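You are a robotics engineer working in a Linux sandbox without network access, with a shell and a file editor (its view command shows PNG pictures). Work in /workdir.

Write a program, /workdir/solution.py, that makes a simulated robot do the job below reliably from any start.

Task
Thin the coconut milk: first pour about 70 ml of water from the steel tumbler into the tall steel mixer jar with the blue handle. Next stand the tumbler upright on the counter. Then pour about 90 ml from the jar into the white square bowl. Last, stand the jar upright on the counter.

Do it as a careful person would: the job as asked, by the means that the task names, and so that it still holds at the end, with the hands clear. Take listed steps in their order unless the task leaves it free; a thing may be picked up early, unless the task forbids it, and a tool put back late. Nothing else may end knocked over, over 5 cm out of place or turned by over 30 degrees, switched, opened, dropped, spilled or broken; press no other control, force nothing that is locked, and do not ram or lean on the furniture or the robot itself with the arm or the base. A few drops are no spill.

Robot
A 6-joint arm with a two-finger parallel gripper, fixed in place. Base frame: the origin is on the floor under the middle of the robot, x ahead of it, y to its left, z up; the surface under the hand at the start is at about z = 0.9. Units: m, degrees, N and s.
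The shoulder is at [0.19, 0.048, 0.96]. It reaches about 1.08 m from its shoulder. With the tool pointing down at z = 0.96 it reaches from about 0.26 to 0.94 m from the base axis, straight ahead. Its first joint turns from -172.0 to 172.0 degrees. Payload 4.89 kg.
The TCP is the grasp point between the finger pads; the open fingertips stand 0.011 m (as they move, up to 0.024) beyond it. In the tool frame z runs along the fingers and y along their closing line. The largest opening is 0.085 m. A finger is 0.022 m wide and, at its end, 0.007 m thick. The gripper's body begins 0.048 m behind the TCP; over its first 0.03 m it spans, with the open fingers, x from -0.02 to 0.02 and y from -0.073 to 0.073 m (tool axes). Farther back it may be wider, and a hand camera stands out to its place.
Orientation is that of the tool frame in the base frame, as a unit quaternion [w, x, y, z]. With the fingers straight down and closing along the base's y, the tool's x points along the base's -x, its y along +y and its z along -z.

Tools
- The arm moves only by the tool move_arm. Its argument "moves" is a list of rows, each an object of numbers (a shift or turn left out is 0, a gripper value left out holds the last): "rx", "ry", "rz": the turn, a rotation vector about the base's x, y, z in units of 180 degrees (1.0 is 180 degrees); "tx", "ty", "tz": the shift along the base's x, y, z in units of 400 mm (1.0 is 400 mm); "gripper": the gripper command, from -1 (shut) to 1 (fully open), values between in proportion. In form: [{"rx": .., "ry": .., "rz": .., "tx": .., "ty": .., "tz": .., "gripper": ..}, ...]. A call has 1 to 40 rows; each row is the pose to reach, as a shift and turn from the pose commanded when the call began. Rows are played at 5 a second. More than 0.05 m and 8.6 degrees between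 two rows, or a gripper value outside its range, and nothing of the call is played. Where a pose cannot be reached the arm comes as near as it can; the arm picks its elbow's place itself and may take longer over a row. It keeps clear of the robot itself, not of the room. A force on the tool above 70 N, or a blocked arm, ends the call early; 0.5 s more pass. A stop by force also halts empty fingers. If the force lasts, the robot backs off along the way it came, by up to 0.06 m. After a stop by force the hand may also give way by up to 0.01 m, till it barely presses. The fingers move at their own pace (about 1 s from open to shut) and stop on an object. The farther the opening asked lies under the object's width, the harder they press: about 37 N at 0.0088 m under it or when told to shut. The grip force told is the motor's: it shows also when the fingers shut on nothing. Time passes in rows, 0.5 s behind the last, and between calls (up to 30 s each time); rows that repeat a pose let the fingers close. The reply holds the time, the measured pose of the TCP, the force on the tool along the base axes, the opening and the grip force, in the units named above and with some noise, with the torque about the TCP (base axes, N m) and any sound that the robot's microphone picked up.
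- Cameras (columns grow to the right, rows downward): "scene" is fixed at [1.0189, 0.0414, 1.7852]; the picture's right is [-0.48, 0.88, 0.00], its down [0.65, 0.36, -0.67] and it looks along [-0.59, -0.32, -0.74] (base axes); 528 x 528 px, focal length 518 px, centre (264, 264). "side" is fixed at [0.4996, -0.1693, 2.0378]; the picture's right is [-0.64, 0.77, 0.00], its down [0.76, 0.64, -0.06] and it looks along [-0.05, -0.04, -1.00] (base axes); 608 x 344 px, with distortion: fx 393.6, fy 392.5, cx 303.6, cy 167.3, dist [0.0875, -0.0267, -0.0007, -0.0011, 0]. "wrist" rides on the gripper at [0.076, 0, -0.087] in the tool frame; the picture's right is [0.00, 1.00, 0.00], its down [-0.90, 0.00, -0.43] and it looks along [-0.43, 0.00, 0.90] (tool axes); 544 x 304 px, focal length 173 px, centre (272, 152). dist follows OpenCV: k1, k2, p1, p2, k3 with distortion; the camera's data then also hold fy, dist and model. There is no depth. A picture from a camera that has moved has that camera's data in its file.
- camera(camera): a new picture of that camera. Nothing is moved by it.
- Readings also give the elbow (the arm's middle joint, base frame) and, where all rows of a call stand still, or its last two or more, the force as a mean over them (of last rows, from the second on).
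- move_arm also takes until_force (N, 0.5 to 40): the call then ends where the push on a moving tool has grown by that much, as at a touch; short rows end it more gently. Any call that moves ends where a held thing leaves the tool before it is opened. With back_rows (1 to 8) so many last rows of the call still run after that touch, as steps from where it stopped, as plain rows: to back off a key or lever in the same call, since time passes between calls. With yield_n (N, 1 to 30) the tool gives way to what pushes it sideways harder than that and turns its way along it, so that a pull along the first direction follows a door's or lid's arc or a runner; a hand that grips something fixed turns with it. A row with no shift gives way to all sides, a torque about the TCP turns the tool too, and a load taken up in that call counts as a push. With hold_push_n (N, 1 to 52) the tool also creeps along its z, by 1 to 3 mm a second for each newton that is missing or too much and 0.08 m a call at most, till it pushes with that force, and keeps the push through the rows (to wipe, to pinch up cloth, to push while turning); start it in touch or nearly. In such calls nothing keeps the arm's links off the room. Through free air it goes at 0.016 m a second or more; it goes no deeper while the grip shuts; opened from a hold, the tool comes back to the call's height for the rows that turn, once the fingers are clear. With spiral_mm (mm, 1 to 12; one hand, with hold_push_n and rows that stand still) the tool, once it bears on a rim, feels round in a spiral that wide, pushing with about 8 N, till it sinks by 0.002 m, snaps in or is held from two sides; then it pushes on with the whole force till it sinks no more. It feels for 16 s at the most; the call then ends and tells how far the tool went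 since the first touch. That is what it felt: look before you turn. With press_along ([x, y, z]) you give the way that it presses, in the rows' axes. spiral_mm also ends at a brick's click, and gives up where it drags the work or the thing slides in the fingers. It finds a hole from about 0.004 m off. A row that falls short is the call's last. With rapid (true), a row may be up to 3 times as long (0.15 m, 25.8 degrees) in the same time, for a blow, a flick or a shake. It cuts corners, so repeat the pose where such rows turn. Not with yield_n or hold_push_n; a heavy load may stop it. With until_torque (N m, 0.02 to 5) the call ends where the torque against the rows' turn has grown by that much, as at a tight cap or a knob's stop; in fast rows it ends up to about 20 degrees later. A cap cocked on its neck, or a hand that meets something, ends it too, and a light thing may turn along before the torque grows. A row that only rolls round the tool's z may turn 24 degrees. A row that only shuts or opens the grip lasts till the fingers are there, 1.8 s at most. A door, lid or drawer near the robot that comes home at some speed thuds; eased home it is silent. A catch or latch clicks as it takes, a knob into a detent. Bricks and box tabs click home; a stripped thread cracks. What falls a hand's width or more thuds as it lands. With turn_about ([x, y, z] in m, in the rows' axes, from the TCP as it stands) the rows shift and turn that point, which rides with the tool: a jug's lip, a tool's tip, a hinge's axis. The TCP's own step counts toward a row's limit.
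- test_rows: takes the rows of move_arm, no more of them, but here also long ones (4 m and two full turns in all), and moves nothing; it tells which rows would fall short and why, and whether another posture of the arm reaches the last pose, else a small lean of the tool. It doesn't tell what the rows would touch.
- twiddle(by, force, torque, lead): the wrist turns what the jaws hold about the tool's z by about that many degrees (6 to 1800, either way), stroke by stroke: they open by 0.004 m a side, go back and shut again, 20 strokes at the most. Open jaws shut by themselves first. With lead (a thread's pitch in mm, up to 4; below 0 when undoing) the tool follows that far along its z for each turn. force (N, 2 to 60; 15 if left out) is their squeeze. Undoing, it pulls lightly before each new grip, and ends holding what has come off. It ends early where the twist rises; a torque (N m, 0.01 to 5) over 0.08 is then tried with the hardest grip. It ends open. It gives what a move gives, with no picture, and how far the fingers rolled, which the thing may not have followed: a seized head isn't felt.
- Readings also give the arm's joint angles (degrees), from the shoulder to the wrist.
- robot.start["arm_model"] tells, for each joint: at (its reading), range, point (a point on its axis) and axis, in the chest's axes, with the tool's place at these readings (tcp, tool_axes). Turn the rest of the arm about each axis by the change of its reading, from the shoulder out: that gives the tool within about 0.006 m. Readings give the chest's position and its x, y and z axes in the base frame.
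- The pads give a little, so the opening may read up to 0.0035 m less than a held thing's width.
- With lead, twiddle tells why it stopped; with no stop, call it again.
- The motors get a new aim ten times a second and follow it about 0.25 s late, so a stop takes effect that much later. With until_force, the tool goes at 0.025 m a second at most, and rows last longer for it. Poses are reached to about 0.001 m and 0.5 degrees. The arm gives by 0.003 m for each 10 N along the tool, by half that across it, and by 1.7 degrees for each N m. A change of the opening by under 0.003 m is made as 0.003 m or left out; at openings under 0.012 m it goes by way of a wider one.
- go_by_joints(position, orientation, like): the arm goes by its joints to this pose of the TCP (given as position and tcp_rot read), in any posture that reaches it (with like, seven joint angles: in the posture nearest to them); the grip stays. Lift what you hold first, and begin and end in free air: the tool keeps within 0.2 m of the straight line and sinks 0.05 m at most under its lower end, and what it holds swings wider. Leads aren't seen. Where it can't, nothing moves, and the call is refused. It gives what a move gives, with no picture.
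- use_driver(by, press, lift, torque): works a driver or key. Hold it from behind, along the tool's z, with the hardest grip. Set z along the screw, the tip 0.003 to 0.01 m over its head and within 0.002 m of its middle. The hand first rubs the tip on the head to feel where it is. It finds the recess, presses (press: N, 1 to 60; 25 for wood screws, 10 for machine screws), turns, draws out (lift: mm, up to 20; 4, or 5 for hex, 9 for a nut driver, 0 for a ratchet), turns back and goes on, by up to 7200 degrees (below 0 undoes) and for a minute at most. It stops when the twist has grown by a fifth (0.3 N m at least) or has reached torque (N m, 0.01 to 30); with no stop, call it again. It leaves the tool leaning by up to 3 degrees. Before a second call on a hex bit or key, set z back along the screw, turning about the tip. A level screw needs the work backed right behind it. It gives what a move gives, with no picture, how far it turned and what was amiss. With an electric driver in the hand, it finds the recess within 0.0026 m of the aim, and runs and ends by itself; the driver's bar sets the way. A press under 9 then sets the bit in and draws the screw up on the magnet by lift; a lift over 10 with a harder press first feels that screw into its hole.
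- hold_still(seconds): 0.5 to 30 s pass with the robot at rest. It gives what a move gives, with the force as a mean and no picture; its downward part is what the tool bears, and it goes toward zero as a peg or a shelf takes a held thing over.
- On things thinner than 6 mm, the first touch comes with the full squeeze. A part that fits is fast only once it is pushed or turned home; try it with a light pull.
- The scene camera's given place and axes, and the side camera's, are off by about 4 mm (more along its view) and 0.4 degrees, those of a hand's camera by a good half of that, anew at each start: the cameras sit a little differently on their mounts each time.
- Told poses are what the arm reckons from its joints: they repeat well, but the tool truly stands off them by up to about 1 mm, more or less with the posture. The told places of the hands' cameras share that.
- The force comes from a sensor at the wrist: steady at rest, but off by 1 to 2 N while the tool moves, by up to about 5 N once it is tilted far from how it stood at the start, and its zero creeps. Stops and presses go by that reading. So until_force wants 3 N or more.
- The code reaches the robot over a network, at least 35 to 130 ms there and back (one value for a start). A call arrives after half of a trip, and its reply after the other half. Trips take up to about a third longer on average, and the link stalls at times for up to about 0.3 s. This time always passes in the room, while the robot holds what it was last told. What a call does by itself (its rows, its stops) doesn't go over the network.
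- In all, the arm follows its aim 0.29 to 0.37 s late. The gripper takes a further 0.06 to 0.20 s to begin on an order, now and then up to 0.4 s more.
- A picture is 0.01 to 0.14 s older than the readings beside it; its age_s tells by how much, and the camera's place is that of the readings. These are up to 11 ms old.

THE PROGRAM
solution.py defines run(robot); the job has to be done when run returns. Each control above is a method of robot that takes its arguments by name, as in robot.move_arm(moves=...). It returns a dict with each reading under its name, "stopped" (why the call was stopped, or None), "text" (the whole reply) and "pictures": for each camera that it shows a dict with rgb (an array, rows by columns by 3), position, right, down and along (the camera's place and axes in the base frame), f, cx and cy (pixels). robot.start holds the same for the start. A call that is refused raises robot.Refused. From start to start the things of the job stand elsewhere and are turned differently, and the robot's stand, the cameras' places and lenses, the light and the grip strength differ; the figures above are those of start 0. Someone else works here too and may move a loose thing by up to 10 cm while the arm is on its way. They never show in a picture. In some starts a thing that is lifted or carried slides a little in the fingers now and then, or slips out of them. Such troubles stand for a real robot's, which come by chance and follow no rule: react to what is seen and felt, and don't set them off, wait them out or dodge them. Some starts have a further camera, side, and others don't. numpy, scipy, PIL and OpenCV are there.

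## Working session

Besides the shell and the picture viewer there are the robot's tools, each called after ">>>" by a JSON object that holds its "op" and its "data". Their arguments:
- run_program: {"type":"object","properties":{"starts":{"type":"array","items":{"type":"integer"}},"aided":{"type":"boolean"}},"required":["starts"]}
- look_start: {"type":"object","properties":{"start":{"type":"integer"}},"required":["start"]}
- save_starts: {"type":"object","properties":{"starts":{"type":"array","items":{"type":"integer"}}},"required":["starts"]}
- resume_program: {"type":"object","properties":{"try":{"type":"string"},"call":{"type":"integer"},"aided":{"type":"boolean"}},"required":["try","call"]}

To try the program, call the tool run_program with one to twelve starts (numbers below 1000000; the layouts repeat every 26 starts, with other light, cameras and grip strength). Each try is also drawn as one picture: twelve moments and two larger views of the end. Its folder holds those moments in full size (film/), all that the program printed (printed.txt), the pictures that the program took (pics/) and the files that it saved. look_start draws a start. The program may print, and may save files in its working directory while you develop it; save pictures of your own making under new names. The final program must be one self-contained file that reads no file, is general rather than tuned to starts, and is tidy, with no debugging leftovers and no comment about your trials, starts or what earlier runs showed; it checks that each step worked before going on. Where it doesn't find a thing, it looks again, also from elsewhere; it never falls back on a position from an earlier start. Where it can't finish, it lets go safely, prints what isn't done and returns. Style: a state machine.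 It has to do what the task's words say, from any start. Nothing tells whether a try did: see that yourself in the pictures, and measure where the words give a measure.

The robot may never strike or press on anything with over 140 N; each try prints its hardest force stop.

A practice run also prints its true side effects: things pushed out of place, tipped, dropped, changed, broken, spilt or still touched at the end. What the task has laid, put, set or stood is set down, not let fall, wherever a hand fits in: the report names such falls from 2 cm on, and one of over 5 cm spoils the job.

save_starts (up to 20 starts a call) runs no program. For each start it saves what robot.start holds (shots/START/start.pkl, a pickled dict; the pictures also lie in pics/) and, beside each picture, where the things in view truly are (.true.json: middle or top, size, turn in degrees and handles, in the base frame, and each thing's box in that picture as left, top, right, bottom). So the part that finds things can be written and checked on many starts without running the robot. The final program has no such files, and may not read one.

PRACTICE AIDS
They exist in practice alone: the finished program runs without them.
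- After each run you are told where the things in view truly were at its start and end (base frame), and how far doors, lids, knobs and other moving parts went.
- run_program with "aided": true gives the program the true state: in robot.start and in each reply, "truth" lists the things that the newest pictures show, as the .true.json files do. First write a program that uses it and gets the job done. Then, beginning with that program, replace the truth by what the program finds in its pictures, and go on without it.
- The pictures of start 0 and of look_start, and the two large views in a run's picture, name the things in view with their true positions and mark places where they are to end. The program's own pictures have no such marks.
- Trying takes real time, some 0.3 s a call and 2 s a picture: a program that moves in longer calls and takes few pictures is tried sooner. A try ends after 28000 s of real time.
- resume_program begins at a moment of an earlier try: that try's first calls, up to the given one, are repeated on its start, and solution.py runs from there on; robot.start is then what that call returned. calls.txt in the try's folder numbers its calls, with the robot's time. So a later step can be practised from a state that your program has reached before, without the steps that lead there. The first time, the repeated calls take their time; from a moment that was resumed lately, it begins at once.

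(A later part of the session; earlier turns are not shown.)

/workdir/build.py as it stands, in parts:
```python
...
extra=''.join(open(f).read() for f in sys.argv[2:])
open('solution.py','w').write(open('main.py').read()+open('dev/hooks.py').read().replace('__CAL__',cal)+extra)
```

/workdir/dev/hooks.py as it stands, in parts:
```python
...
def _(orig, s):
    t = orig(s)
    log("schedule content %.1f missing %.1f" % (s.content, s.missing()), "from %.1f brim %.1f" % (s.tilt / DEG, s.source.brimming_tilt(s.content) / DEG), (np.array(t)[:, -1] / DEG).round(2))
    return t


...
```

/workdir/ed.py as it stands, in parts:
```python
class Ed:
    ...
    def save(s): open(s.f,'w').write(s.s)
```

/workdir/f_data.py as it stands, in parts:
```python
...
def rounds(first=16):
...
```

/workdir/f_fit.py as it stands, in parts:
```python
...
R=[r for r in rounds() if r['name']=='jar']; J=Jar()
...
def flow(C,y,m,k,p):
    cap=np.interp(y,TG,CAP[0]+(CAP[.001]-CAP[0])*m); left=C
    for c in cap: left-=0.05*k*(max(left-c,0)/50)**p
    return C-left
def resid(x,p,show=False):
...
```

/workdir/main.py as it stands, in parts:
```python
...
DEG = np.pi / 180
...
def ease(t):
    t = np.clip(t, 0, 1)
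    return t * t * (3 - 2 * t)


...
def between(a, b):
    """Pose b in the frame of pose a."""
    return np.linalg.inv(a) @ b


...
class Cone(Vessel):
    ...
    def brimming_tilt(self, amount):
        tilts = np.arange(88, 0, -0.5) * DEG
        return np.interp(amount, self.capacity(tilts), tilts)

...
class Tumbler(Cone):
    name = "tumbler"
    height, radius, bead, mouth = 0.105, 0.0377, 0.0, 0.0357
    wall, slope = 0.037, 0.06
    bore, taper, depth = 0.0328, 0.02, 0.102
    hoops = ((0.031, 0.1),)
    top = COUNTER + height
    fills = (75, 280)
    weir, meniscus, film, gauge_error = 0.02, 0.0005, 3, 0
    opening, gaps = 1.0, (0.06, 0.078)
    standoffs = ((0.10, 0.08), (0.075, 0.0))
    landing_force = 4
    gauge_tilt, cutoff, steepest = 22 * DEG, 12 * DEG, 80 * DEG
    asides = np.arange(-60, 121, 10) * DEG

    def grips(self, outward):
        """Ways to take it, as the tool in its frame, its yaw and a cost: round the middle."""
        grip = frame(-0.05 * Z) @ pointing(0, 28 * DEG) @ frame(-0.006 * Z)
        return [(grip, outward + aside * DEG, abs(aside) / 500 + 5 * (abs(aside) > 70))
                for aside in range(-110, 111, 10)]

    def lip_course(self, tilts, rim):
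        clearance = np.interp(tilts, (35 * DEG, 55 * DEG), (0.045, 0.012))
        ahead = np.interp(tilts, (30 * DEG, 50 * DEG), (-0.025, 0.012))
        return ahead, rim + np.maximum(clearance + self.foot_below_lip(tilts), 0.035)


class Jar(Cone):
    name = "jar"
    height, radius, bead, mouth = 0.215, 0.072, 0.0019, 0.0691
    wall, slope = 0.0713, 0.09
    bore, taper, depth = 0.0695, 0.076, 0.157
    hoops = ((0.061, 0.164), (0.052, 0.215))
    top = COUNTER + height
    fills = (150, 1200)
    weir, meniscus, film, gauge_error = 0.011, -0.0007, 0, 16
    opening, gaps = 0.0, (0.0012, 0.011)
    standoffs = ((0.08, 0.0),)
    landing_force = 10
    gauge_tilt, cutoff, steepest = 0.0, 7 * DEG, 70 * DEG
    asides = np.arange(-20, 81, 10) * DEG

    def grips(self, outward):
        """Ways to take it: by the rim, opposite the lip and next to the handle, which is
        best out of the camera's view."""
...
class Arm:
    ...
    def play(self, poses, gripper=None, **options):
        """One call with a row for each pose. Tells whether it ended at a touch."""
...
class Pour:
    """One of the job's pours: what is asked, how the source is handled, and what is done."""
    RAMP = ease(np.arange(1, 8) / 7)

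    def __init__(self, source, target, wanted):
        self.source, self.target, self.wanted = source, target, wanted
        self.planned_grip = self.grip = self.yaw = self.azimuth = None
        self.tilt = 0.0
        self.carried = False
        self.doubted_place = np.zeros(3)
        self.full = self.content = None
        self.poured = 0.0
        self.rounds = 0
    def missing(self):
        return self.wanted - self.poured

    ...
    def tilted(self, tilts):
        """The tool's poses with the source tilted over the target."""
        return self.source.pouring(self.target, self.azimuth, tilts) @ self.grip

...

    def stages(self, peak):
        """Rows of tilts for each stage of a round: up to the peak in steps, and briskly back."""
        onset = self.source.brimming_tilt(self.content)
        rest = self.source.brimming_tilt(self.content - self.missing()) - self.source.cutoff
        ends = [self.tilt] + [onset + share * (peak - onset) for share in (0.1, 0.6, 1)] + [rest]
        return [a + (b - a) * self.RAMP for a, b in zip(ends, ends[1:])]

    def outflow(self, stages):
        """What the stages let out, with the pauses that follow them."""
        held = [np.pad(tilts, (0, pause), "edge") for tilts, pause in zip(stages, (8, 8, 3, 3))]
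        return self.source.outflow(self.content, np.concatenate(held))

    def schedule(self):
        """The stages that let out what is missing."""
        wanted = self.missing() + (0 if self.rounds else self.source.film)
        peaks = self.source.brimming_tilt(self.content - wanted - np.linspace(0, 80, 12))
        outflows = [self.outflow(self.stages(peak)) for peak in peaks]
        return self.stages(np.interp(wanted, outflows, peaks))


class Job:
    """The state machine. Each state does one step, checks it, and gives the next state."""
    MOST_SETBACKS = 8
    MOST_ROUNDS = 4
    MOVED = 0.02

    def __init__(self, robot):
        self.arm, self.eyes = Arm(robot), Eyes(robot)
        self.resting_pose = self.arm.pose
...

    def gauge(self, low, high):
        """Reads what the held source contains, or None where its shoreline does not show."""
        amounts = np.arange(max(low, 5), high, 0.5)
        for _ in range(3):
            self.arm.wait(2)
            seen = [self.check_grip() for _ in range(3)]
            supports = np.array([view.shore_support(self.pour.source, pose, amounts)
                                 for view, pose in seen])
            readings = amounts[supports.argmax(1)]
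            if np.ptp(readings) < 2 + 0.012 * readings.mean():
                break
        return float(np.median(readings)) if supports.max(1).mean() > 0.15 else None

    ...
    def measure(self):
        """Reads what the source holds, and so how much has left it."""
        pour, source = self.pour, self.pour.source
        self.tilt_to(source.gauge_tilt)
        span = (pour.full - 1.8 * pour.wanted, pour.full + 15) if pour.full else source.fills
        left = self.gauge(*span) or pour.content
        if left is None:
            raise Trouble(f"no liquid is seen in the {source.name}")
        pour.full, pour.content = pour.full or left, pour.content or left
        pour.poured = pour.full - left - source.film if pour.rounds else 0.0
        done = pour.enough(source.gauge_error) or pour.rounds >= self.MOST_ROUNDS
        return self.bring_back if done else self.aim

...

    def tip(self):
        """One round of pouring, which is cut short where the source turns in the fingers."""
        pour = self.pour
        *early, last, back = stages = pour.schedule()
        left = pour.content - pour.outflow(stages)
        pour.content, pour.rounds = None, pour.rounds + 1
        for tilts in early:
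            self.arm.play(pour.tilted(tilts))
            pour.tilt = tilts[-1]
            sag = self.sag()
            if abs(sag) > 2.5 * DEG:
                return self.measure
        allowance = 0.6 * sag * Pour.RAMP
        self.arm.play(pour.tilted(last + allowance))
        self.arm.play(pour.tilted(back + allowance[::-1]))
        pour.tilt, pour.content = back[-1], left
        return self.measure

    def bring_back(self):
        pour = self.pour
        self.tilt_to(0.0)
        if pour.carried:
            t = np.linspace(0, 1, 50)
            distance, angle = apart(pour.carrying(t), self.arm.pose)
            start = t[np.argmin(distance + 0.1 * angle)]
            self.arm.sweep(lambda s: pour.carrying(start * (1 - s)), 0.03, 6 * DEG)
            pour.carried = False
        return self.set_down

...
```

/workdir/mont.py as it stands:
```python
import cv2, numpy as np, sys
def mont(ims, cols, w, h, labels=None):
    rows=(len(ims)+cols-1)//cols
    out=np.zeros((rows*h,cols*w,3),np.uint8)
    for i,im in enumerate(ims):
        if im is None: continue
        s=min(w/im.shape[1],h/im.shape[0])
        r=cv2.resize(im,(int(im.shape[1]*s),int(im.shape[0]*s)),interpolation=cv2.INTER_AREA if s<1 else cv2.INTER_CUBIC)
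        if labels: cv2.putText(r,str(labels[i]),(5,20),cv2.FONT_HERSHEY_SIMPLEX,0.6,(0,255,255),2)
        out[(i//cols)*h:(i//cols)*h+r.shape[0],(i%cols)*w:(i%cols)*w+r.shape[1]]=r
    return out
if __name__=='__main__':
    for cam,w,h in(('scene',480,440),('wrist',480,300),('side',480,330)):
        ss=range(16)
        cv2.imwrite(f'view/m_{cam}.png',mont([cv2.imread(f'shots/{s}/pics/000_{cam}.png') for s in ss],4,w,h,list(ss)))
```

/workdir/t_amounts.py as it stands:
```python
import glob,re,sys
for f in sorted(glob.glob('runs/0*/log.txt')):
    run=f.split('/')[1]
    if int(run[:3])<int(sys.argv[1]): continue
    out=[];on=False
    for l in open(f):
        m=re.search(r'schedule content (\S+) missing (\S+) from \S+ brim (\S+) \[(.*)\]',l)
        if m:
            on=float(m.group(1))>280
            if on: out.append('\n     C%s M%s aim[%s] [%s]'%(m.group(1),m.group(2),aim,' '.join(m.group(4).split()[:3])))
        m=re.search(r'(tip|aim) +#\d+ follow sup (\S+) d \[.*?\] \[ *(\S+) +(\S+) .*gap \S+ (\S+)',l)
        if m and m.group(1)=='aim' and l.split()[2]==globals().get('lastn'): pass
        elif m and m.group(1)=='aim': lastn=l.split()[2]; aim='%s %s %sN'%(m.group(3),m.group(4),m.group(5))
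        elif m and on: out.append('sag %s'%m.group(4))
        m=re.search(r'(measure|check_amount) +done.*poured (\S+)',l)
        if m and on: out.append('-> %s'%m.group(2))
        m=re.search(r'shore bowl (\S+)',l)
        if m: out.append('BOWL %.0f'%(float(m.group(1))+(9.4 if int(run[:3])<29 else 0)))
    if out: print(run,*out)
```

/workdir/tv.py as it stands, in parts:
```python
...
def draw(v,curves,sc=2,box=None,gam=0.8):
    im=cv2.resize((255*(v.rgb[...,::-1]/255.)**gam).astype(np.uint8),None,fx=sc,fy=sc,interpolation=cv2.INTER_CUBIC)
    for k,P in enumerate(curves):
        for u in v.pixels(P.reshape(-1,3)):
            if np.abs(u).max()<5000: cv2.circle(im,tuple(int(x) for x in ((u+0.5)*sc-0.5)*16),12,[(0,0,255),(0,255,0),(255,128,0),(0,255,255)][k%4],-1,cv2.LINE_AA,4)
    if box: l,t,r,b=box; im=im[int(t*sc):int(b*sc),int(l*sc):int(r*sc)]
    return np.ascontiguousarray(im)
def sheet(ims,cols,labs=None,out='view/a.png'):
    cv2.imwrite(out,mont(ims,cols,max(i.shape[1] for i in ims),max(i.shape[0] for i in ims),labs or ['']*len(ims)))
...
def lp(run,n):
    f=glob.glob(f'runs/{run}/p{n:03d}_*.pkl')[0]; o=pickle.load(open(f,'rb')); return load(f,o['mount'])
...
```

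View /workdir/view/a.png

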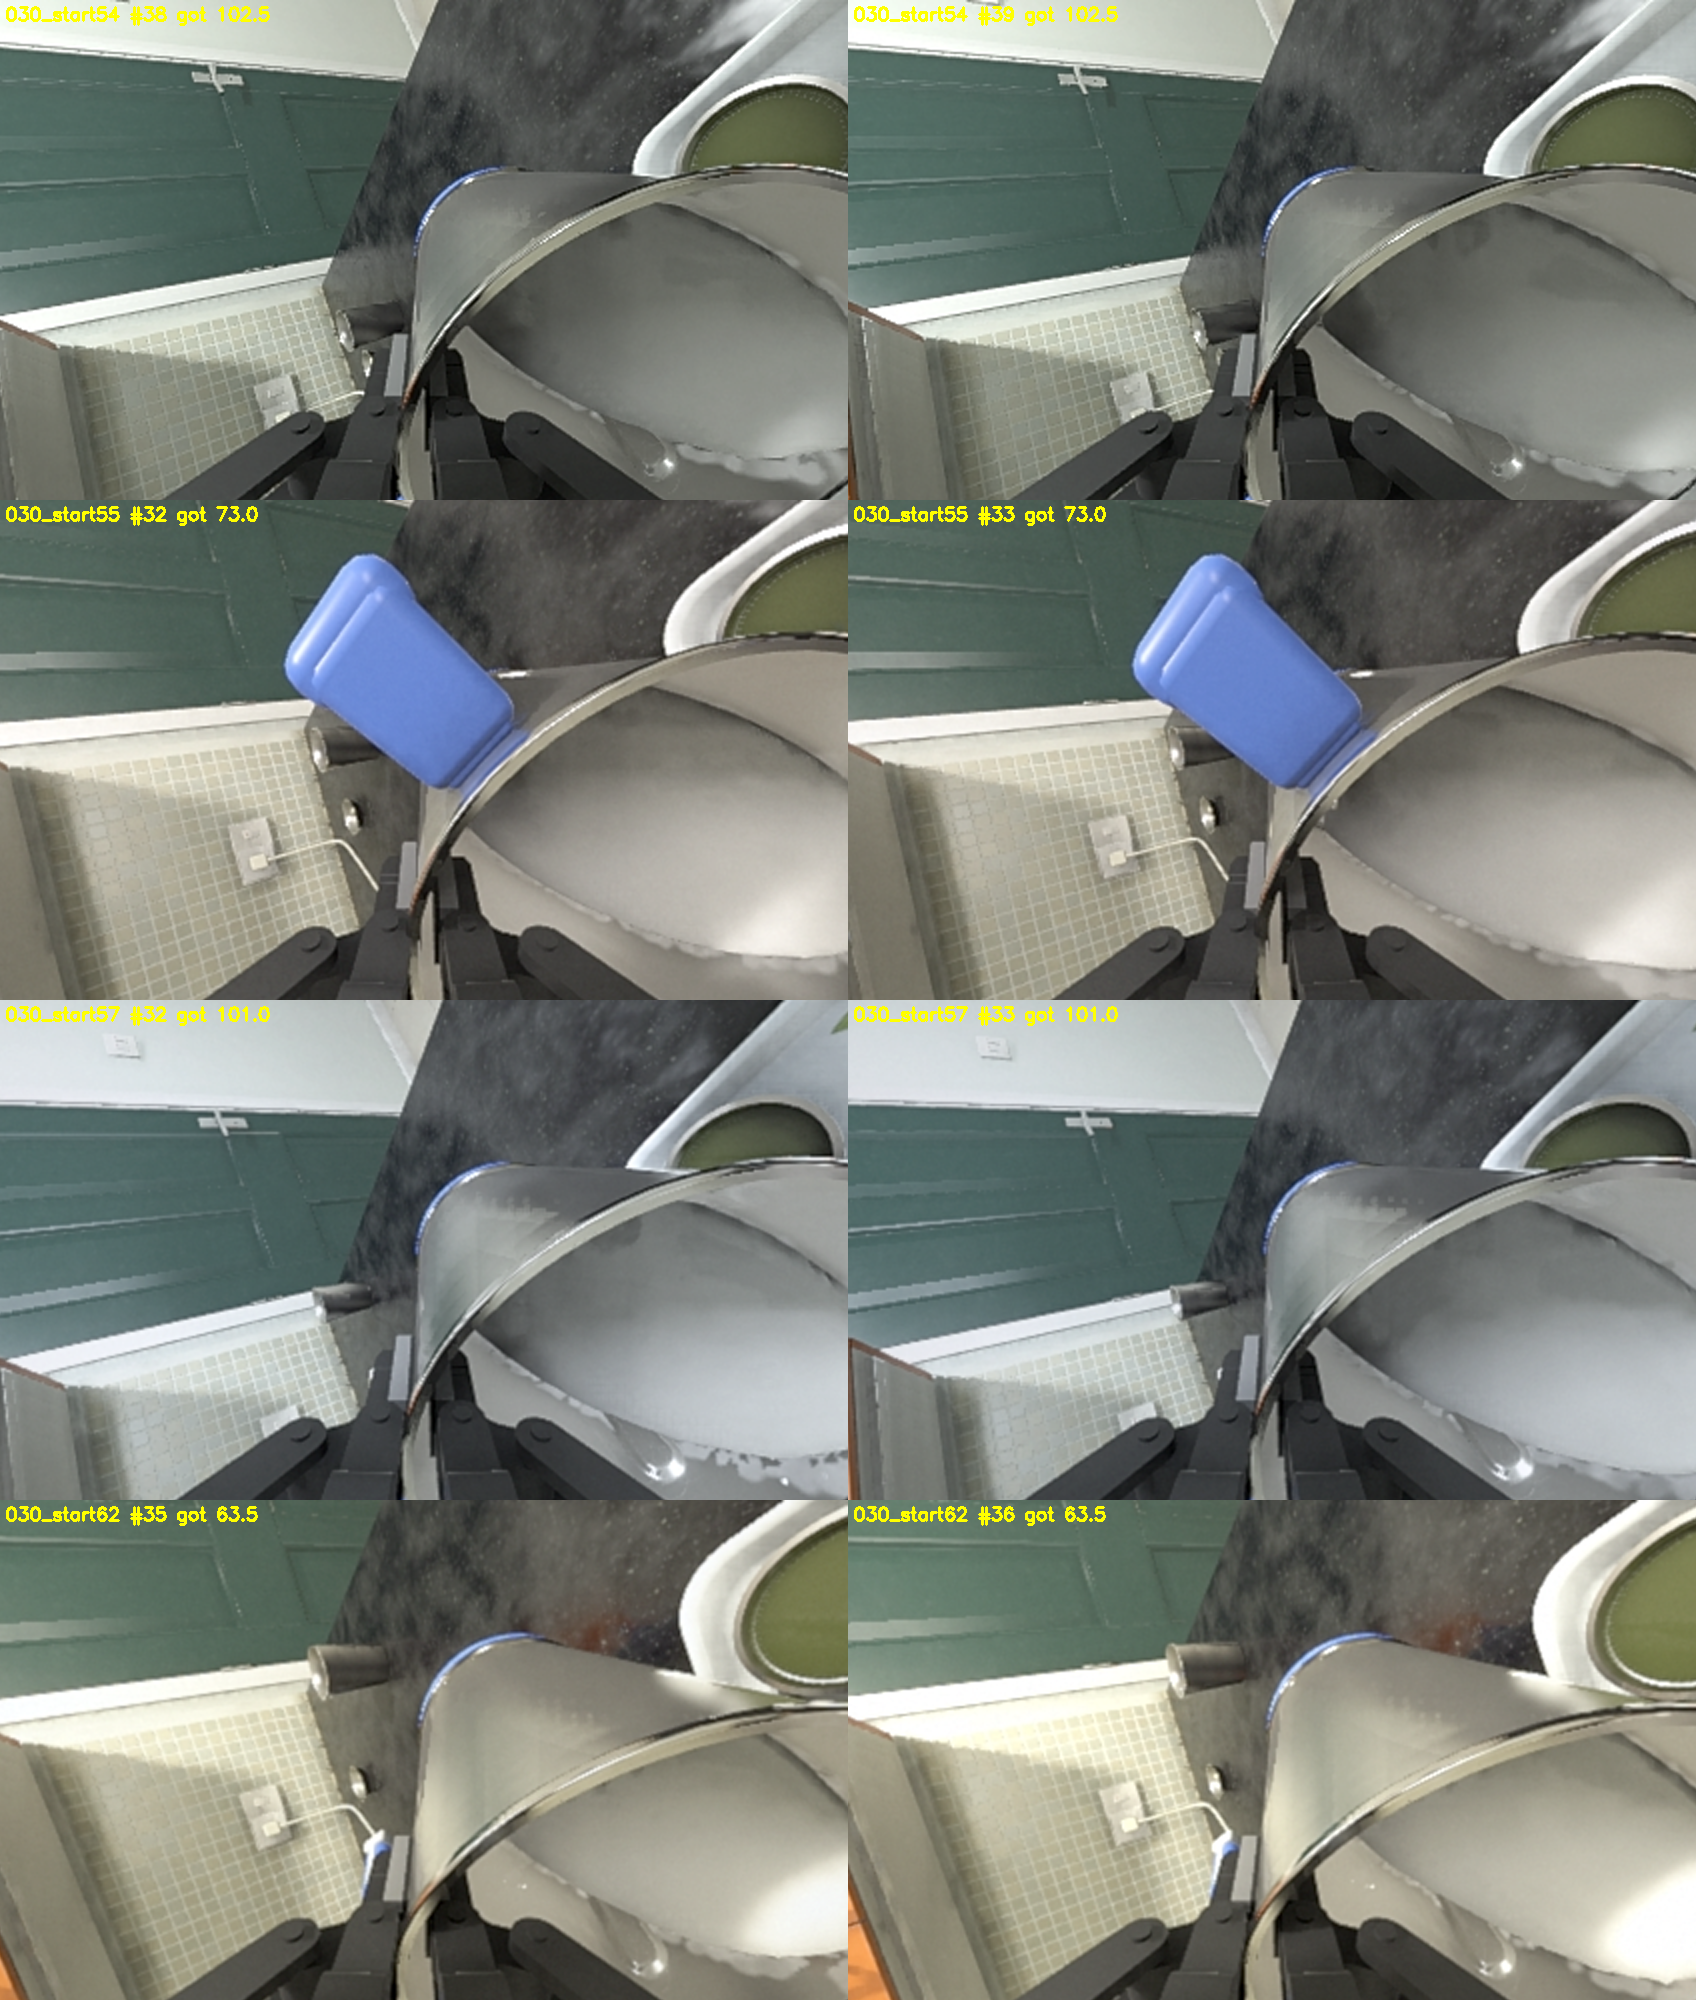

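```bash
cd /workdir && cat > _a.py <<'E'
from tv import *
from f_data import rounds
ims=[];labs=[]
for r in rounds(30):
    if r['name']=='jar' and r['run'][-2:] in('55','57','62','54') :
        for n in r['pics'][:]:
            v=lp(r['run'],n); ims.append(draw(v,[],sc=3,box=(414,40,544,260))); labs.append('%s #%d got %s'%(r['run'][-2:],n,r.get('bowl')))
sheet(ims,6,labs)
E
python3 _a.py
```

```text
(no output)
```

View /workdir/view/a.png

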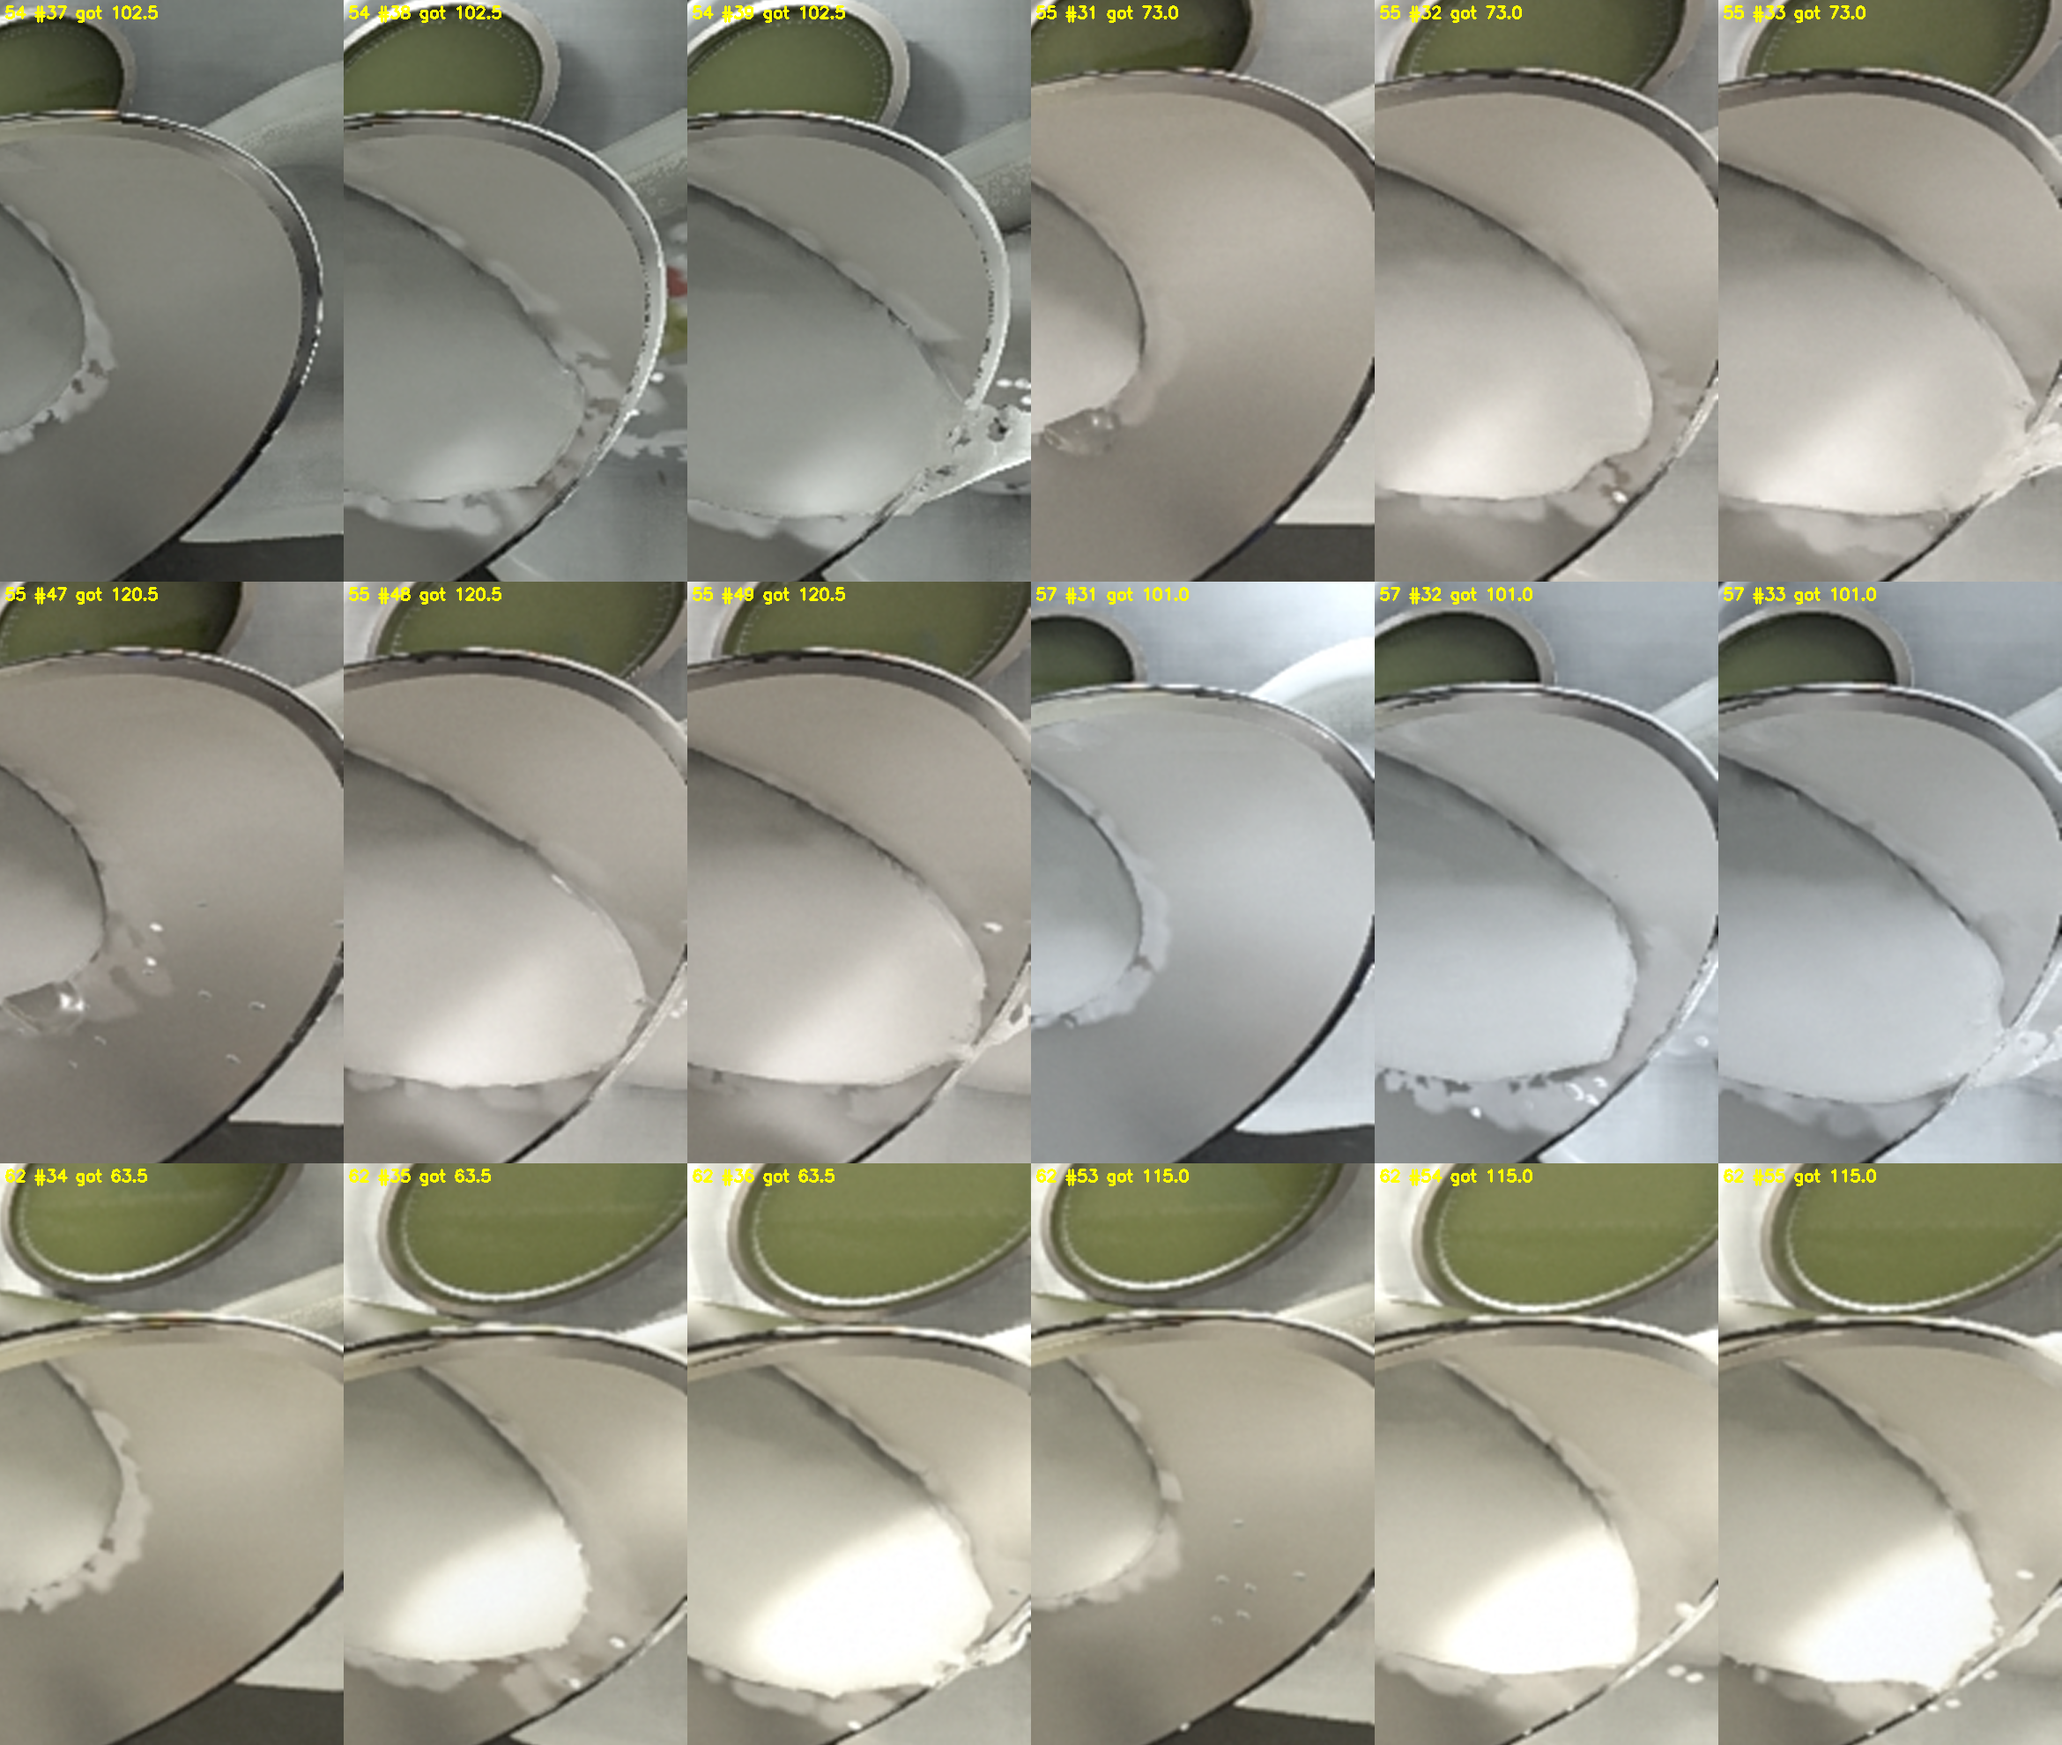

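```bash
cd /workdir && python3 f_data.py | head -24; python3 t_amounts.py 13 | head -60
```

```text
016_start10  490.5 74.0 [54.9, 61.3, 63.43, 65.13, 56.85] [2.7 2.8 2.1] [60.68, 63.52] 90.0 102.9
016_start7   471.5 67.5 [55.5, 61.92, 64.08, 65.82, 57.5] [2.6 2.8 2.1] [61.43, 63.89] 94.0 121.9
016_start8   467.0 72.5 [55.6, 62.06, 64.24, 65.98, 57.66] [2.8 2.8 2.2] [61.68, 64.31] 77.5 None
016_start8   375.0 72.5 [58.7, 64.84, 65.38, 65.81, 58.18] [2.8 2.7 2.1] [64.64, 65.33] 104.0 147.9
018_start12  514.0 65.5 [53.8, 61.18, 63.27, 64.95, 56.68] [3.6 2.8 2.3] [61.3, 62.74] 93.5 91.9
018_start13  506.0 71.0 [54.0, 61.43, 63.54, 65.22, 56.95] [3.1 2.9 2.2] [61.03, 63.31] 90.0 90.4
018_start14  514.0 68.5 [53.8, 61.18, 63.27, 64.95, 56.68] [2.8 2.9 2.2] [60.84, 63.48] 81.0 88.9
018_start15  513.0 71.0 [53.8, 61.21, 63.3, 64.98, 56.72] [2.5 2.6 2.1] [61.35, 63.35] 86.5 94.4
019_start0   511.0 68.0 [54.0, 61.44, 63.54, 65.22, 56.96] [2.6 2.6 2.1] [61.54, 63.89] 107.0 109.9
019_start1   518.0 69.0 [53.8, 61.22, 63.31, 64.98, 56.72] [3.6 2.7 2.3] [61.06, 63.25] 89.5 95.4
019_start2   507.5 66.0 [54.1, 61.55, 63.66, 65.35, 57.08] [2.7 3.7 2.1] [61.44, 63.3] 96.0 106.4
019_start9   508.5 69.5 [54.1, 61.52, 63.63, 65.31, 57.04] [2.6 2.6 2.3] [61.23, 62.63] 62.0 None
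019_start9   416.5 69.5 [57.1, 64.29, 65.19, 65.91, 58.07] [2.6 2.7 2.1] [63.7, 64.35] 112.5 123.4
020_start1   447.5 0 [56.1, 63.51, 65.74, 67.51, 59.17] [3.5 2.7 2.2] [63.57, 65.65] 100.0 108.4
020_start1   355.5 0 [59.2, 66.68, 68.87, 70.63, 62.28] [2.7 2.6 2.2] [66.58, 68.96] 197.0 214.9
020_start12  449.0 0 [56.0, 63.46, 65.68, 67.46, 59.12] [2.7 2.7 2.2] [63.16, 65.65] 109.5 110.9
020_start12  357.0 0 [59.2, 66.61, 68.7, 70.37, 62.06] [2.6 2.7 2.2] [66.22, 68.23] 191.0 210.9
020_start15  444.5 0 [56.2, 63.62, 65.84, 67.63, 59.28] [3.4 2.6 2. ] [63.94, 65.95] 104.5 102.9
020_start15  352.5 0 [59.3, 66.8, 69.07, 70.89, 62.52] [2.5 2.5 2. ] [65.97, 68.48] 181.0 207.9
021_start9   435.5 0 [56.3, 63.74, 65.98, 67.77, 59.43] [2.7 2.8 2.3] [63.47, 64.68] 82.0 90.9
022_start5   515.0 68.0 [53.7, 61.14, 63.23, 64.89, 56.65] [3.1 3.3 2.1] [60.74, 62.71] 92.0 88.9
022_start6   521.0 70.0 [53.5, 60.95, 63.03, 64.68, 56.45] [3.1 3.  2.1] [60.85, 63.04] 85.5 82.9
022_start8   513.5 69.5 [53.8, 61.19, 63.28, 64.94, 56.7] [3.1 3.  2.2] [61.28, 63.33] 86.0 92.9
029_start27  515.0 67.5 [53.8, 61.19, 63.24, 64.87, 56.71] [3.3 3.5 2.2] [61.1, 63.31] 89.0 89.5
013_start0 BOWL 105
013_start9 BOWL 101
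014_start1 BOWL 99
014_start2 BOWL 105
014_start3 BOWL 125
014_start4 BOWL 120
016_start10 
     C490.5 M90.0 aim[-0.47 -3.59 18.2N] [61.3 63.43 65.13] sag -0.62 sag 0.09 -> 90.0 BOWL 103
016_start7 
     C471.5 M90.0 aim[-0.24 -1.47 34.0N] [61.92 64.08 65.82] sag -0.49 sag -0.19 -> 94.0 BOWL 122
016_start8 
     C467.0 M90.0 aim[0.24 -3.44 36.9N] [62.06 64.24 65.98] sag -0.38 sag 0.07 -> 77.5 
     C375.0 M12.5 aim[0.24 -3.44 36.9N] [64.84 65.38 65.81] sag -0.2 sag -0.05 -> 104.0 BOWL 148
018_start12 
     C514.0 M90.0 aim[-3.29 -3.27 19.2N] [61.18 63.27 64.95] sag 0.13 sag -0.53 -> 93.5 BOWL 92
018_start13 
     C506.0 M90.0 aim[2.91 -1.81 22.3N] [61.43 63.54 65.22] sag -0.4 sag -0.23 -> 90.0 BOWL 90
018_start14 
     C514.0 M90.0 aim[-0.01 -1.83 40.2N] [61.18 63.27 64.95] sag -0.34 sag 0.2 -> 81.0 BOWL 89
018_start15 
     C513.0 M90.0 aim[-0.01 -1.82 40.8N] [61.21 63.3 64.98] sag 0.15 sag 0.05 -> 86.5 BOWL 94
019_start0 
     C511.0 M90.0 aim[2.73 -2.01 32.8N] [61.44 63.54 65.22] sag 0.1 sag 0.35 -> 107.0 BOWL 110
019_start1 
     C518.0 M90.0 aim[0.17 -1.77 25.9N] [61.22 63.31 64.98] sag -0.16 sag -0.06 -> 89.5 BOWL 95
019_start2 
     C507.5 M90.0 aim[1.31 -1.98 28.0N] [61.55 63.66 65.35] sag -0.11 sag -0.36 -> 96.0 BOWL 106
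019_start9 
     C508.5 M90.0 aim[-2.53 -4.12 18.0N] [61.52 63.63 65.31] sag -0.31 sag -1.02 -> 62.0 
     C416.5 M28.0 aim[-0.45 -2.46 16.8N] [64.29 65.19 65.91] sag -0.59 sag -0.84 -> 112.5 BOWL 123
020_start1 
     C447.5 M90.0 aim[0.23 -1.89 25.8N] [63.51 65.74 67.51] sag 0.05 sag -0.08 -> 100.0 BOWL 108 
     C355.5 M80.8 aim[-0.68 -1.43 23.7N] [66.68 68.87 70.63] sag -0.1 sag 0.08 -> 197.0 BOWL 215
020_start12 
     C449.0 M90.0 aim[-0.85 -2.03 20.2N] [63.46 65.68 67.46] sag -0.3 sag -0.03 -> 109.5 BOWL 111 
     C357.0 M76.5 aim[0.14 -5.08 18.1N] [66.61 68.7 70.37] sag -0.39 sag -0.46 -> 191.0 BOWL 211
020_start15 
     C444.5 M90.0 aim[-0.07 -1.71 41.2N] [63.62 65.84 67.63] sag 0.32 sag 0.1 -> 104.5 BOWL 103 
     C352.5 M83.8 aim[-0.41 -1.45 38.5N] [66.8 69.07 70.89] sag -0.84 sag -0.59 -> 181.0 BOWL 208
021_start9 
     C435.5 M90.0 aim[-2.16 -2.95 17.2N] [63.74 65.98 67.77] sag -0.27 sag -1.3 -> 82.0 BOWL 91
022_start5 
     C515.0 M90.0 aim[2.02 -1.59 26.2N] [61.14 63.23 64.89] sag -0.4 sag -0.51 -> 92.0 BOWL 89
022_start6 
     C521.0 M90.0 aim[-1.27 -1.87 34.3N] [60.95 63.03 64.68] sag -0.1 sag 0.01 -> 85.5 BOWL 83
022_start8 
     C513.5 M90.0 aim[-0.06 -1.83 34.8N] [61.19 63.28 64.94] sag 0.09 sag 0.06 -> 86.0 BOWL 93
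029_start27 
     C515.0 M90.0 aim[0.78 -2.27 21.0N] [61.19 63.24 64.87] sag -0.09 sag 0.07 -> 89.0 BOWL 90
029_start29 
     C498.0 M90.0 aim[-1.04 -2.31 17.8N] [61.73 63.81 65.47] sag -0.76 sag -0.72 -> 48.0 
     C408.0 M42.0 aim[-0.14 -2.47 17.9N] [64.53 65.74 66.71] sag -2.05 sag -2.38 -> 75.0 BOWL 86
029_start30 
     C509.0 M90.0 aim[0.45 -2.1 22.1N] [61.38 63.44 65.08] sag 0.03 sag 0.1 -> 90.0 BOWL 93
029_start31 
     C517.0 M90.0 aim[0.27 -1.41 35.3N] [61.13 63.17 64.8] sag -0.12 sag -0.52 -> 93.0 BOWL 94
029_start33 
     C512.0 M90.0 aim[0.33 -1.62 35.0N] [61.29 63.34 64.98] sag -0.28 sag -0.06 -> 83.5 BOWL 79
029_start38 
     C510.0 M90.0 aim[-0.92 -1.82 32.4N] [61.35 63.4 65.05] sag 0.21 sag -0.26 -> 90.0 BOWL 86
```

```bash
cd /workdir && cat > _a.py <<'E'
from f_fit import *
import f_fit
keep=[r for r in R if r['run'][:3]>='016' and r['run']!='029_start29' and not (r['run'][:3]=='020' and r['C']<400)]
f_fit.R[:]=keep
def res(x,p):
    m,lk=x; e=resid([m,lk,0.7,1],p); return e
for p in (1,1.5,2,2.5,3):
    s=least_squares(res,[-1,3],args=(p,),diff_step=1e-3); print(p,s.x,np.exp(s.x[1])/2500,s.fun.std(), np.sqrt(np.diag(np.linalg.inv(s.jac.T@s.jac)))*s.fun.std())
    if p==2: x=s.x
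resid([*x,.7,1],2,True)
def sim(shares,peak,m,k,dwell=0):
    on=60.5; ends=[53.7]+[on+s*(peak-on) for s in shares]+[56.7]; dur=[3.2]*(len(shares)-1)+[2.15+dwell,2.15]
    y=np.concatenate([a+(b-a)*ease(np.arange(0,d,.05)/1.4) for a,b,d in zip(ends,ends[1:],dur)]); n=len(y)-43
    return flow(512,y,m,k,2), (flow(512,y[:n],m,k,2)-flow(512,y[:n-2],m,k,2))/.1
m,k=x[0],np.exp(x[1])
for sh,dw in (((.1,.6,1),0),((.1,.55,.88,1),0),((.3,.75,.95,1),0),((.3,.8,1,1),0),((.3,.8,1,1),2),((.1,.5,.8,.95,1),0)):
    ps=np.arange(63,66,.1); pk=np.interp(90,[sim(sh,p,m,k,dw)[0] for p in ps],ps)
    print(sh,dw,'peak %.2f'%pk,'k*.6 %.1f k*1.5 %.1f'%(sim(sh,pk,m,k*.6,dw)[0],sim(sh,pk,m,k*1.5,dw)[0]),'end flow %.1f'%sim(sh,pk,m,k,dw)[1],'per deg %.1f'%(2*(sim(sh,pk+.25,m,k,dw)[0]-sim(sh,pk-.25,m,k,dw)[0])), 'old model %.1f'%sim(sh,pk,-.7,27.5,dw)[0])
E
python3 _a.py
```

```text
1 [-0.46   3.184] 0.009661831190637125 9.203150809254176 [0.374 0.209]
1.5 [-1.048  2.955] 0.007681705253386336 9.197811142555324 [0.491 0.301]
2 [-1.601  2.608] 0.005429310096028752 9.234613306375334 [0.612 0.403]
2.5 [-2.151  2.154] 0.0034485828525810313 9.288712854619797 [0.734 0.509]
3 [-2.685  1.621] 0.002022691159382673 9.351066227926111 [0.856 0.618]
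016_start10  M 90 got 103 pred 104  err -1 18.2
016_start7   M 90 got 122 pred 111  err +11 34.0
016_start8   M 12 got 148 pred 144  err +4 36.9
018_start12  M 90 got 92 pred 86  err +6 19.2
018_start13  M 90 got 90 pred 90  err +1 22.3
018_start14  M 90 got 89 pred 98  err -9 40.2
018_start15  M 90 got 94 pred 93  err +1 40.8
019_start0   M 90 got 110 pred 104  err +6 32.8
019_start1   M 90 got 95 pred 99  err -3 25.9
019_start2   M 90 got 106 pred 93  err +14 28.0
019_start9   M 28 got 123 pred 114  err +9 16.8
020_start1   M 90 got 108 pred 97  err +11 25.8
020_start12  M 90 got 111 pred 97  err +14 20.2
020_start15  M 90 got 103 pred 96  err +7 41.2
021_start9   M 90 got 91 pred 86  err +5 17.2
022_start5   M 90 got 89 pred 89  err -0 26.2
022_start6   M 90 got 83 pred 93  err -10 34.3
022_start8   M 90 got 93 pred 94  err -2 34.8
029_start27  M 90 got 90 pred 95  err -6 21.0
029_start30  M 90 got 93 pred 94  err -1 22.1
029_start31  M 90 got 94 pred 89  err +5 35.3
029_start33  M 90 got 79 pred 92  err -13 35.0
029_start38  M 90 got 86 pred 92  err -5 32.4
029_start40  M 90 got 92 pred 91  err +1 24.9
029_start41  M 90 got 108 pred 93  err +15 19.3
030_start52  M 90 got 88 pred 93  err -6 31.2
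030_start54  M 90 got 102 pred 96  err +7 40.7
030_start55  M 90 got 73 pred 92  err -19 29.5
030_start55  M 18 got 48 pred 41  err +6 28.8
030_start57  M 90 got 101 pred 95  err +6 43.3
030_start58  M 90 got 90 pred 91  err -1 28.7
030_start60  M 90 got 94 pred 93  err +2 38.4
030_start61  M 90 got 76 pred 95  err -20 28.8
030_start61  M 15 got 33 pred 37  err -4 29.2
030_start62  M 90 got 64 pred 87  err -23 34.0
030_start62  M 26 got 52 pred 54  err -2 33.9
030_start63  M 90 got 98 pred 88  err +10 34.4
030_start64  M 90 got 84 pred 95  err -10 38.5
030_start65  M 90 got 100 pred 92  err +8 27.4
030_start66  M 90 got 85 pred 96  err -11 27.7
(0.1, 0.6, 1) 0 peak 64.89 k*.6 75.4 k*1.5 100.0 end flow 15.5 per deg 23.9 old model 91.0
(0.1, 0.55, 0.88, 1) 0 peak 64.30 k*.6 78.9 k*1.5 97.0 end flow 6.2 per deg 25.9 old model 85.6
(0.3, 0.75, 0.95, 1) 0 peak 64.08 k*.6 80.1 k*1.5 96.1 end flow 3.8 per deg 26.8 old model 83.9
(0.3, 0.8, 1, 1) 0 peak 63.96 k*.6 80.3 k*1.5 95.9 end flow 2.9 per deg 27.6 old model 83.6
(0.3, 0.8, 1, 1) 2 peak 63.81 k*.6 81.6 k*1.5 95.0 end flow 1.8 per deg 28.2 old model 82.0
(0.1, 0.5, 0.8, 0.95, 1) 0 peak 64.02 k*.6 80.9 k*1.5 95.6 end flow 3.4 per deg 26.9 old model 83.1
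```

```bash
cd /workdir && cat > _a.py <<'E'
from ed import Ed
rep=Ed('main.py')
rep('''    weir, meniscus, film, gauge_error = 0.02, 0.0005, 3, 0
''','''    weir, meniscus, film, gauge_error = 0.02, 0.0005, 3, 0
    steps = (0.1, 0.6, 1)
''')
rep('''    weir, meniscus, film, gauge_error = 0.011, -0.0007, 0, 16
''','''    weir, meniscus, film, gauge_error = 0.0062, -0.0015, 0, 4
    steps = (0.25, 0.75, 0.95, 1)
''')
rep.between('''    def stages(self, peak):''','''class Job:''','''    def stages(self, peak):
        """The tilts that a round goes through: up to the peak in steps, and briskly back."""
        onset = self.source.brimming_tilt(self.content)
        rest = self.source.brimming_tilt(self.content - self.missing()) - self.source.cutoff
        return [onset + share * (peak - onset) for share in self.source.steps] + [rest]

    def outflow(self, stages):
        """What the stages let out, with the pauses that follow them."""
        pauses = [self.LOOKING] * (len(stages) - 2) + [self.SETTLING] * 2
        tilts = [np.pad(a + (b - a) * self.RAMP, (0, pause), "edge")
                 for a, b, pause in zip([self.tilt] + stages, stages, pauses)]
        return self.source.outflow(self.content, np.concatenate(tilts))

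    def schedule(self):
        """The stages that let out what is missing."""
        wanted = self.missing() + (0 if self.rounds else self.source.film)
        peaks = self.source.brimming_tilt(self.content - wanted - np.linspace(0, 80, 12))
        outflows = [self.outflow(self.stages(peak)) for peak in peaks]
        return self.stages(np.interp(wanted, outflows, peaks))


''')
rep('''    RAMP = ease(np.arange(1, 8) / 7)
''','''    RAMP = ease(np.arange(1, 8) / 7)
    LOOKING, SETTLING = 8, 3
''')
rep('''        pour.full, pour.content = pour.full or left, pour.content or left
''','''        pour.full, pour.content = pour.full or left, np.mean([pour.content or left, left])
''')
rep('''        """Reads what the source holds, and so how much has left it."""''','''        """Reads what the source holds, and so how much has left it. A further round is planned
        for a content halfway between the reading and what the flow model expected."""''')
rep.between('''    def tip(self):''','''    def bring_back(self):''','''    def tip(self):
        """One round of pouring, which is cut short where the source turns in the fingers."""
        pour = self.pour
        *early, peak, rest = stages = pour.schedule()
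        left = pour.content - pour.outflow(stages)
        pour.content, pour.rounds = None, pour.rounds + 1
        allowance = 0.0
        for tilt in early:
            self.step_to(tilt + allowance)
            sag = self.sag()
            if abs(sag) > 2.5 * DEG:
                return self.measure
            allowance += 0.55 * (sag - allowance)
        self.step_to(peak + allowance)
        self.step_to(rest)
        pour.content = left
        return self.measure

''')
rep('''    def gauge(self, low, high):''','''    def step_to(self, tilt):
        """Tilts at the pace that the flow model reckons with."""
        pour = self.pour
        self.arm.play(pour.tilted(pour.tilt + (tilt - pour.tilt) * pour.RAMP))
        pour.tilt = tilt

    def gauge(self, low, high):''')
rep.save()
rep=Ed('dev/hooks.py')
rep("np.array(t)[:, -1]","np.array(t)")
rep.save()
E
python3 _a.py; cat ed.py; grep -n "class Job" -B4 -A3 main.py; grep -n "def bring_back" -B3 -A2 main.py; sed -n 1,200p mock.py
```

```text
class Ed:
    def __init__(s,f='main.py'): s.f=f; s.s=open(f).read()
    def __call__(s,a,b):
        assert s.s.count(a)==1,(s.s.count(a),a); s.s=s.s.replace(a,b)
    def between(s,a,z,b):
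        assert s.s.count(a)==1,(s.s.count(a),a); i=s.s.index(a); j=s.s.index(z,i+len(a)); s.s=s.s[:i]+b+s.s[j:]
    def save(s): open(s.f,'w').write(s.s)
821-        outflows = [self.outflow(self.stages(peak)) for peak in peaks]
822-        return self.stages(np.interp(wanted, outflows, peaks))
823-
824-
825:class Job:
826-    """The state machine. Each state does one step, checks it, and gives the next state."""
827-    MOST_SETBACKS = 8
828-    MOST_ROUNDS = 4
1100-        pour.content = left
1101-        return self.measure
1102-
1103:    def bring_back(self):
1104-        pour = self.pour
1105-        self.tilt_to(0.0)
"""Dry run of the motion logic with cheated eyes."""
import sys,time,pickle,importlib
import main as M
from main import *
class Robot:
    class Refused(Exception): pass
    def __init__(s,start,world):
        s.start=dict(start); s.pose=frame(start['position'],Rotation.from_quat(np.roll(start['tcp_rot'],-1)).as_rotvec())
        s.w=world; s.gap=0.085; s.force=0; s.t=0; s.calls=0; s.held=None; s.log=[]; s.pics=0
    def reading(s,stopped=None):
        q=Rotation.from_matrix(s.pose[:3,:3]).as_quat()
        return dict(position=list(place_of(s.pose)),tcp_rot=list(np.roll(q,1)),finger_gap=s.gap,finger_force=s.force,stopped=stopped,time_s=s.t,contact_force=[0,0,0],moment=[0,0,0],**{'mean force':[0,0,0]})
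    def move_arm(s,moves,**kw):
        assert 1<=len(moves)<=40,len(moves)
        prev=base=s.pose; s.calls+=1
        for m in moves:
            p=frame(turn=np.pi*np.array([m['rx'],m['ry'],m['rz']]))@base; p[:3,3]=place_of(base)+0.4*np.array([m['tx'],m['ty'],m['tz']])
            d,a=apart(prev,p); k=3 if kw.get('rapid') else 1
            if d>0.05*k or a>8.6*DEG*k: raise s.Refused(f'row too long {d} {a/DEG}')
            prev=s.pose=p; s.t+=0.2; s.log.append(p)
            if s.held:
                s.w[s.held]=p@s.rel
                if 'until_force' in kw and s.w[s.held][2,3]<s.top: s.t+=.5; return s.reading('touch')
        g=moves[-1].get('gripper')
        if g is not None:
            s.gap=(g+1)*0.0425; s.force=0; s.held=None; s.t+=1
            if g<-0.9:
                for n,gap in(('tumbler',0.068),('jar',0.004)):
                    if np.linalg.norm(place_of(s.w[n])-place_of(p))<0.08: s.held=n; s.rel=between(p,s.w[n]); s.gap=gap; s.top=s.w[n][2,3]
                s.force=30
        s.t+=0.5; return s.reading()
    def hold_still(s,seconds): s.t+=seconds+.5; return s.reading()
    def camera(s,camera): s.t+=0.2; s.pics+=1; return {'pictures':{camera:None}}
    def test_rows(s,moves): return {}
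def patch(r):
    class V:
        def __init__(s,*a): pass
        def follow(s,v,tool,grip): pose=tool@np.linalg.inv(grip); return 0.8,r.w[v.name]@frame(turn=(bearing((np.linalg.inv(r.w[v.name])@pose)[:3,0]))*Z)
        def shore_support(s,v,pose,am): 
            p=r.job.pour; c=p.content if (p.content and v is p.source) else dict(tumbler=160,jar=510,bowl=90)[v.name]
            return np.exp(-(am-c)**2/50)
        def misses(s,*a): return False
        def pinpoint(s,v,p): return 1,p
        def __getattr__(s,k): raise AttributeError(k)
    M.View=V
    M.Eyes.search=lambda s,v,views,area:[(1,frame(np.r_[np.random.uniform(-1,1,2)*0.01,0])@r.w[v.name])]
    def sight(s,v,view,*a):
        d=spread_out(place_of(v.pose)-place_of(r.w[v.name])); v.pose=r.w[v.name].copy(); return d
    M.Eyes.sight=sight; M.Jar.find_handle=lambda s,v:True
def dry(start,world,verbose=False):
    r=Robot(start,world); patch(r); t0=time.process_time(); r.job=job=M.Job(r)
    info=[]
    pl=job.plan
    def plan():
        o=pl(); p=job.pour; info.append('%s az %4.0f turn %4.0f strain %.2f'%(p.source.name,(p.azimuth/DEG+180)%360-180,(p.azimuth-p.yaw)/DEG,job.arm.strain(p.course(),job.obstacles(but=p.source),p.source.opening))); return o
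    plan.__name__='plan'; job.plan=plan
    job.run(); return r,info,time.process_time()-t0
if __name__=='__main__':
    from t_find import truth
    import io,contextlib
    for s in map(int,sys.argv[1:]):
        st=pickle.load(open(f'shots/{s}/start.pkl','rb')); T=truth(s)
        world={v.name:v.standing(T[v.name][0][:2],T[v.name][1]*DEG) for v in (Tumbler(),Jar(),Bowl())}
        f=io.StringIO()
        with contextlib.redirect_stdout(f): r,info,cpu=dry(st,world)
        print(s,'t %.0f calls %d pics %d cpu %.1f'%(r.t,r.calls,r.pics,cpu),info,[l for l in f.getvalue().split('\n') if l.startswith(('Set','Not'))][:3])
```

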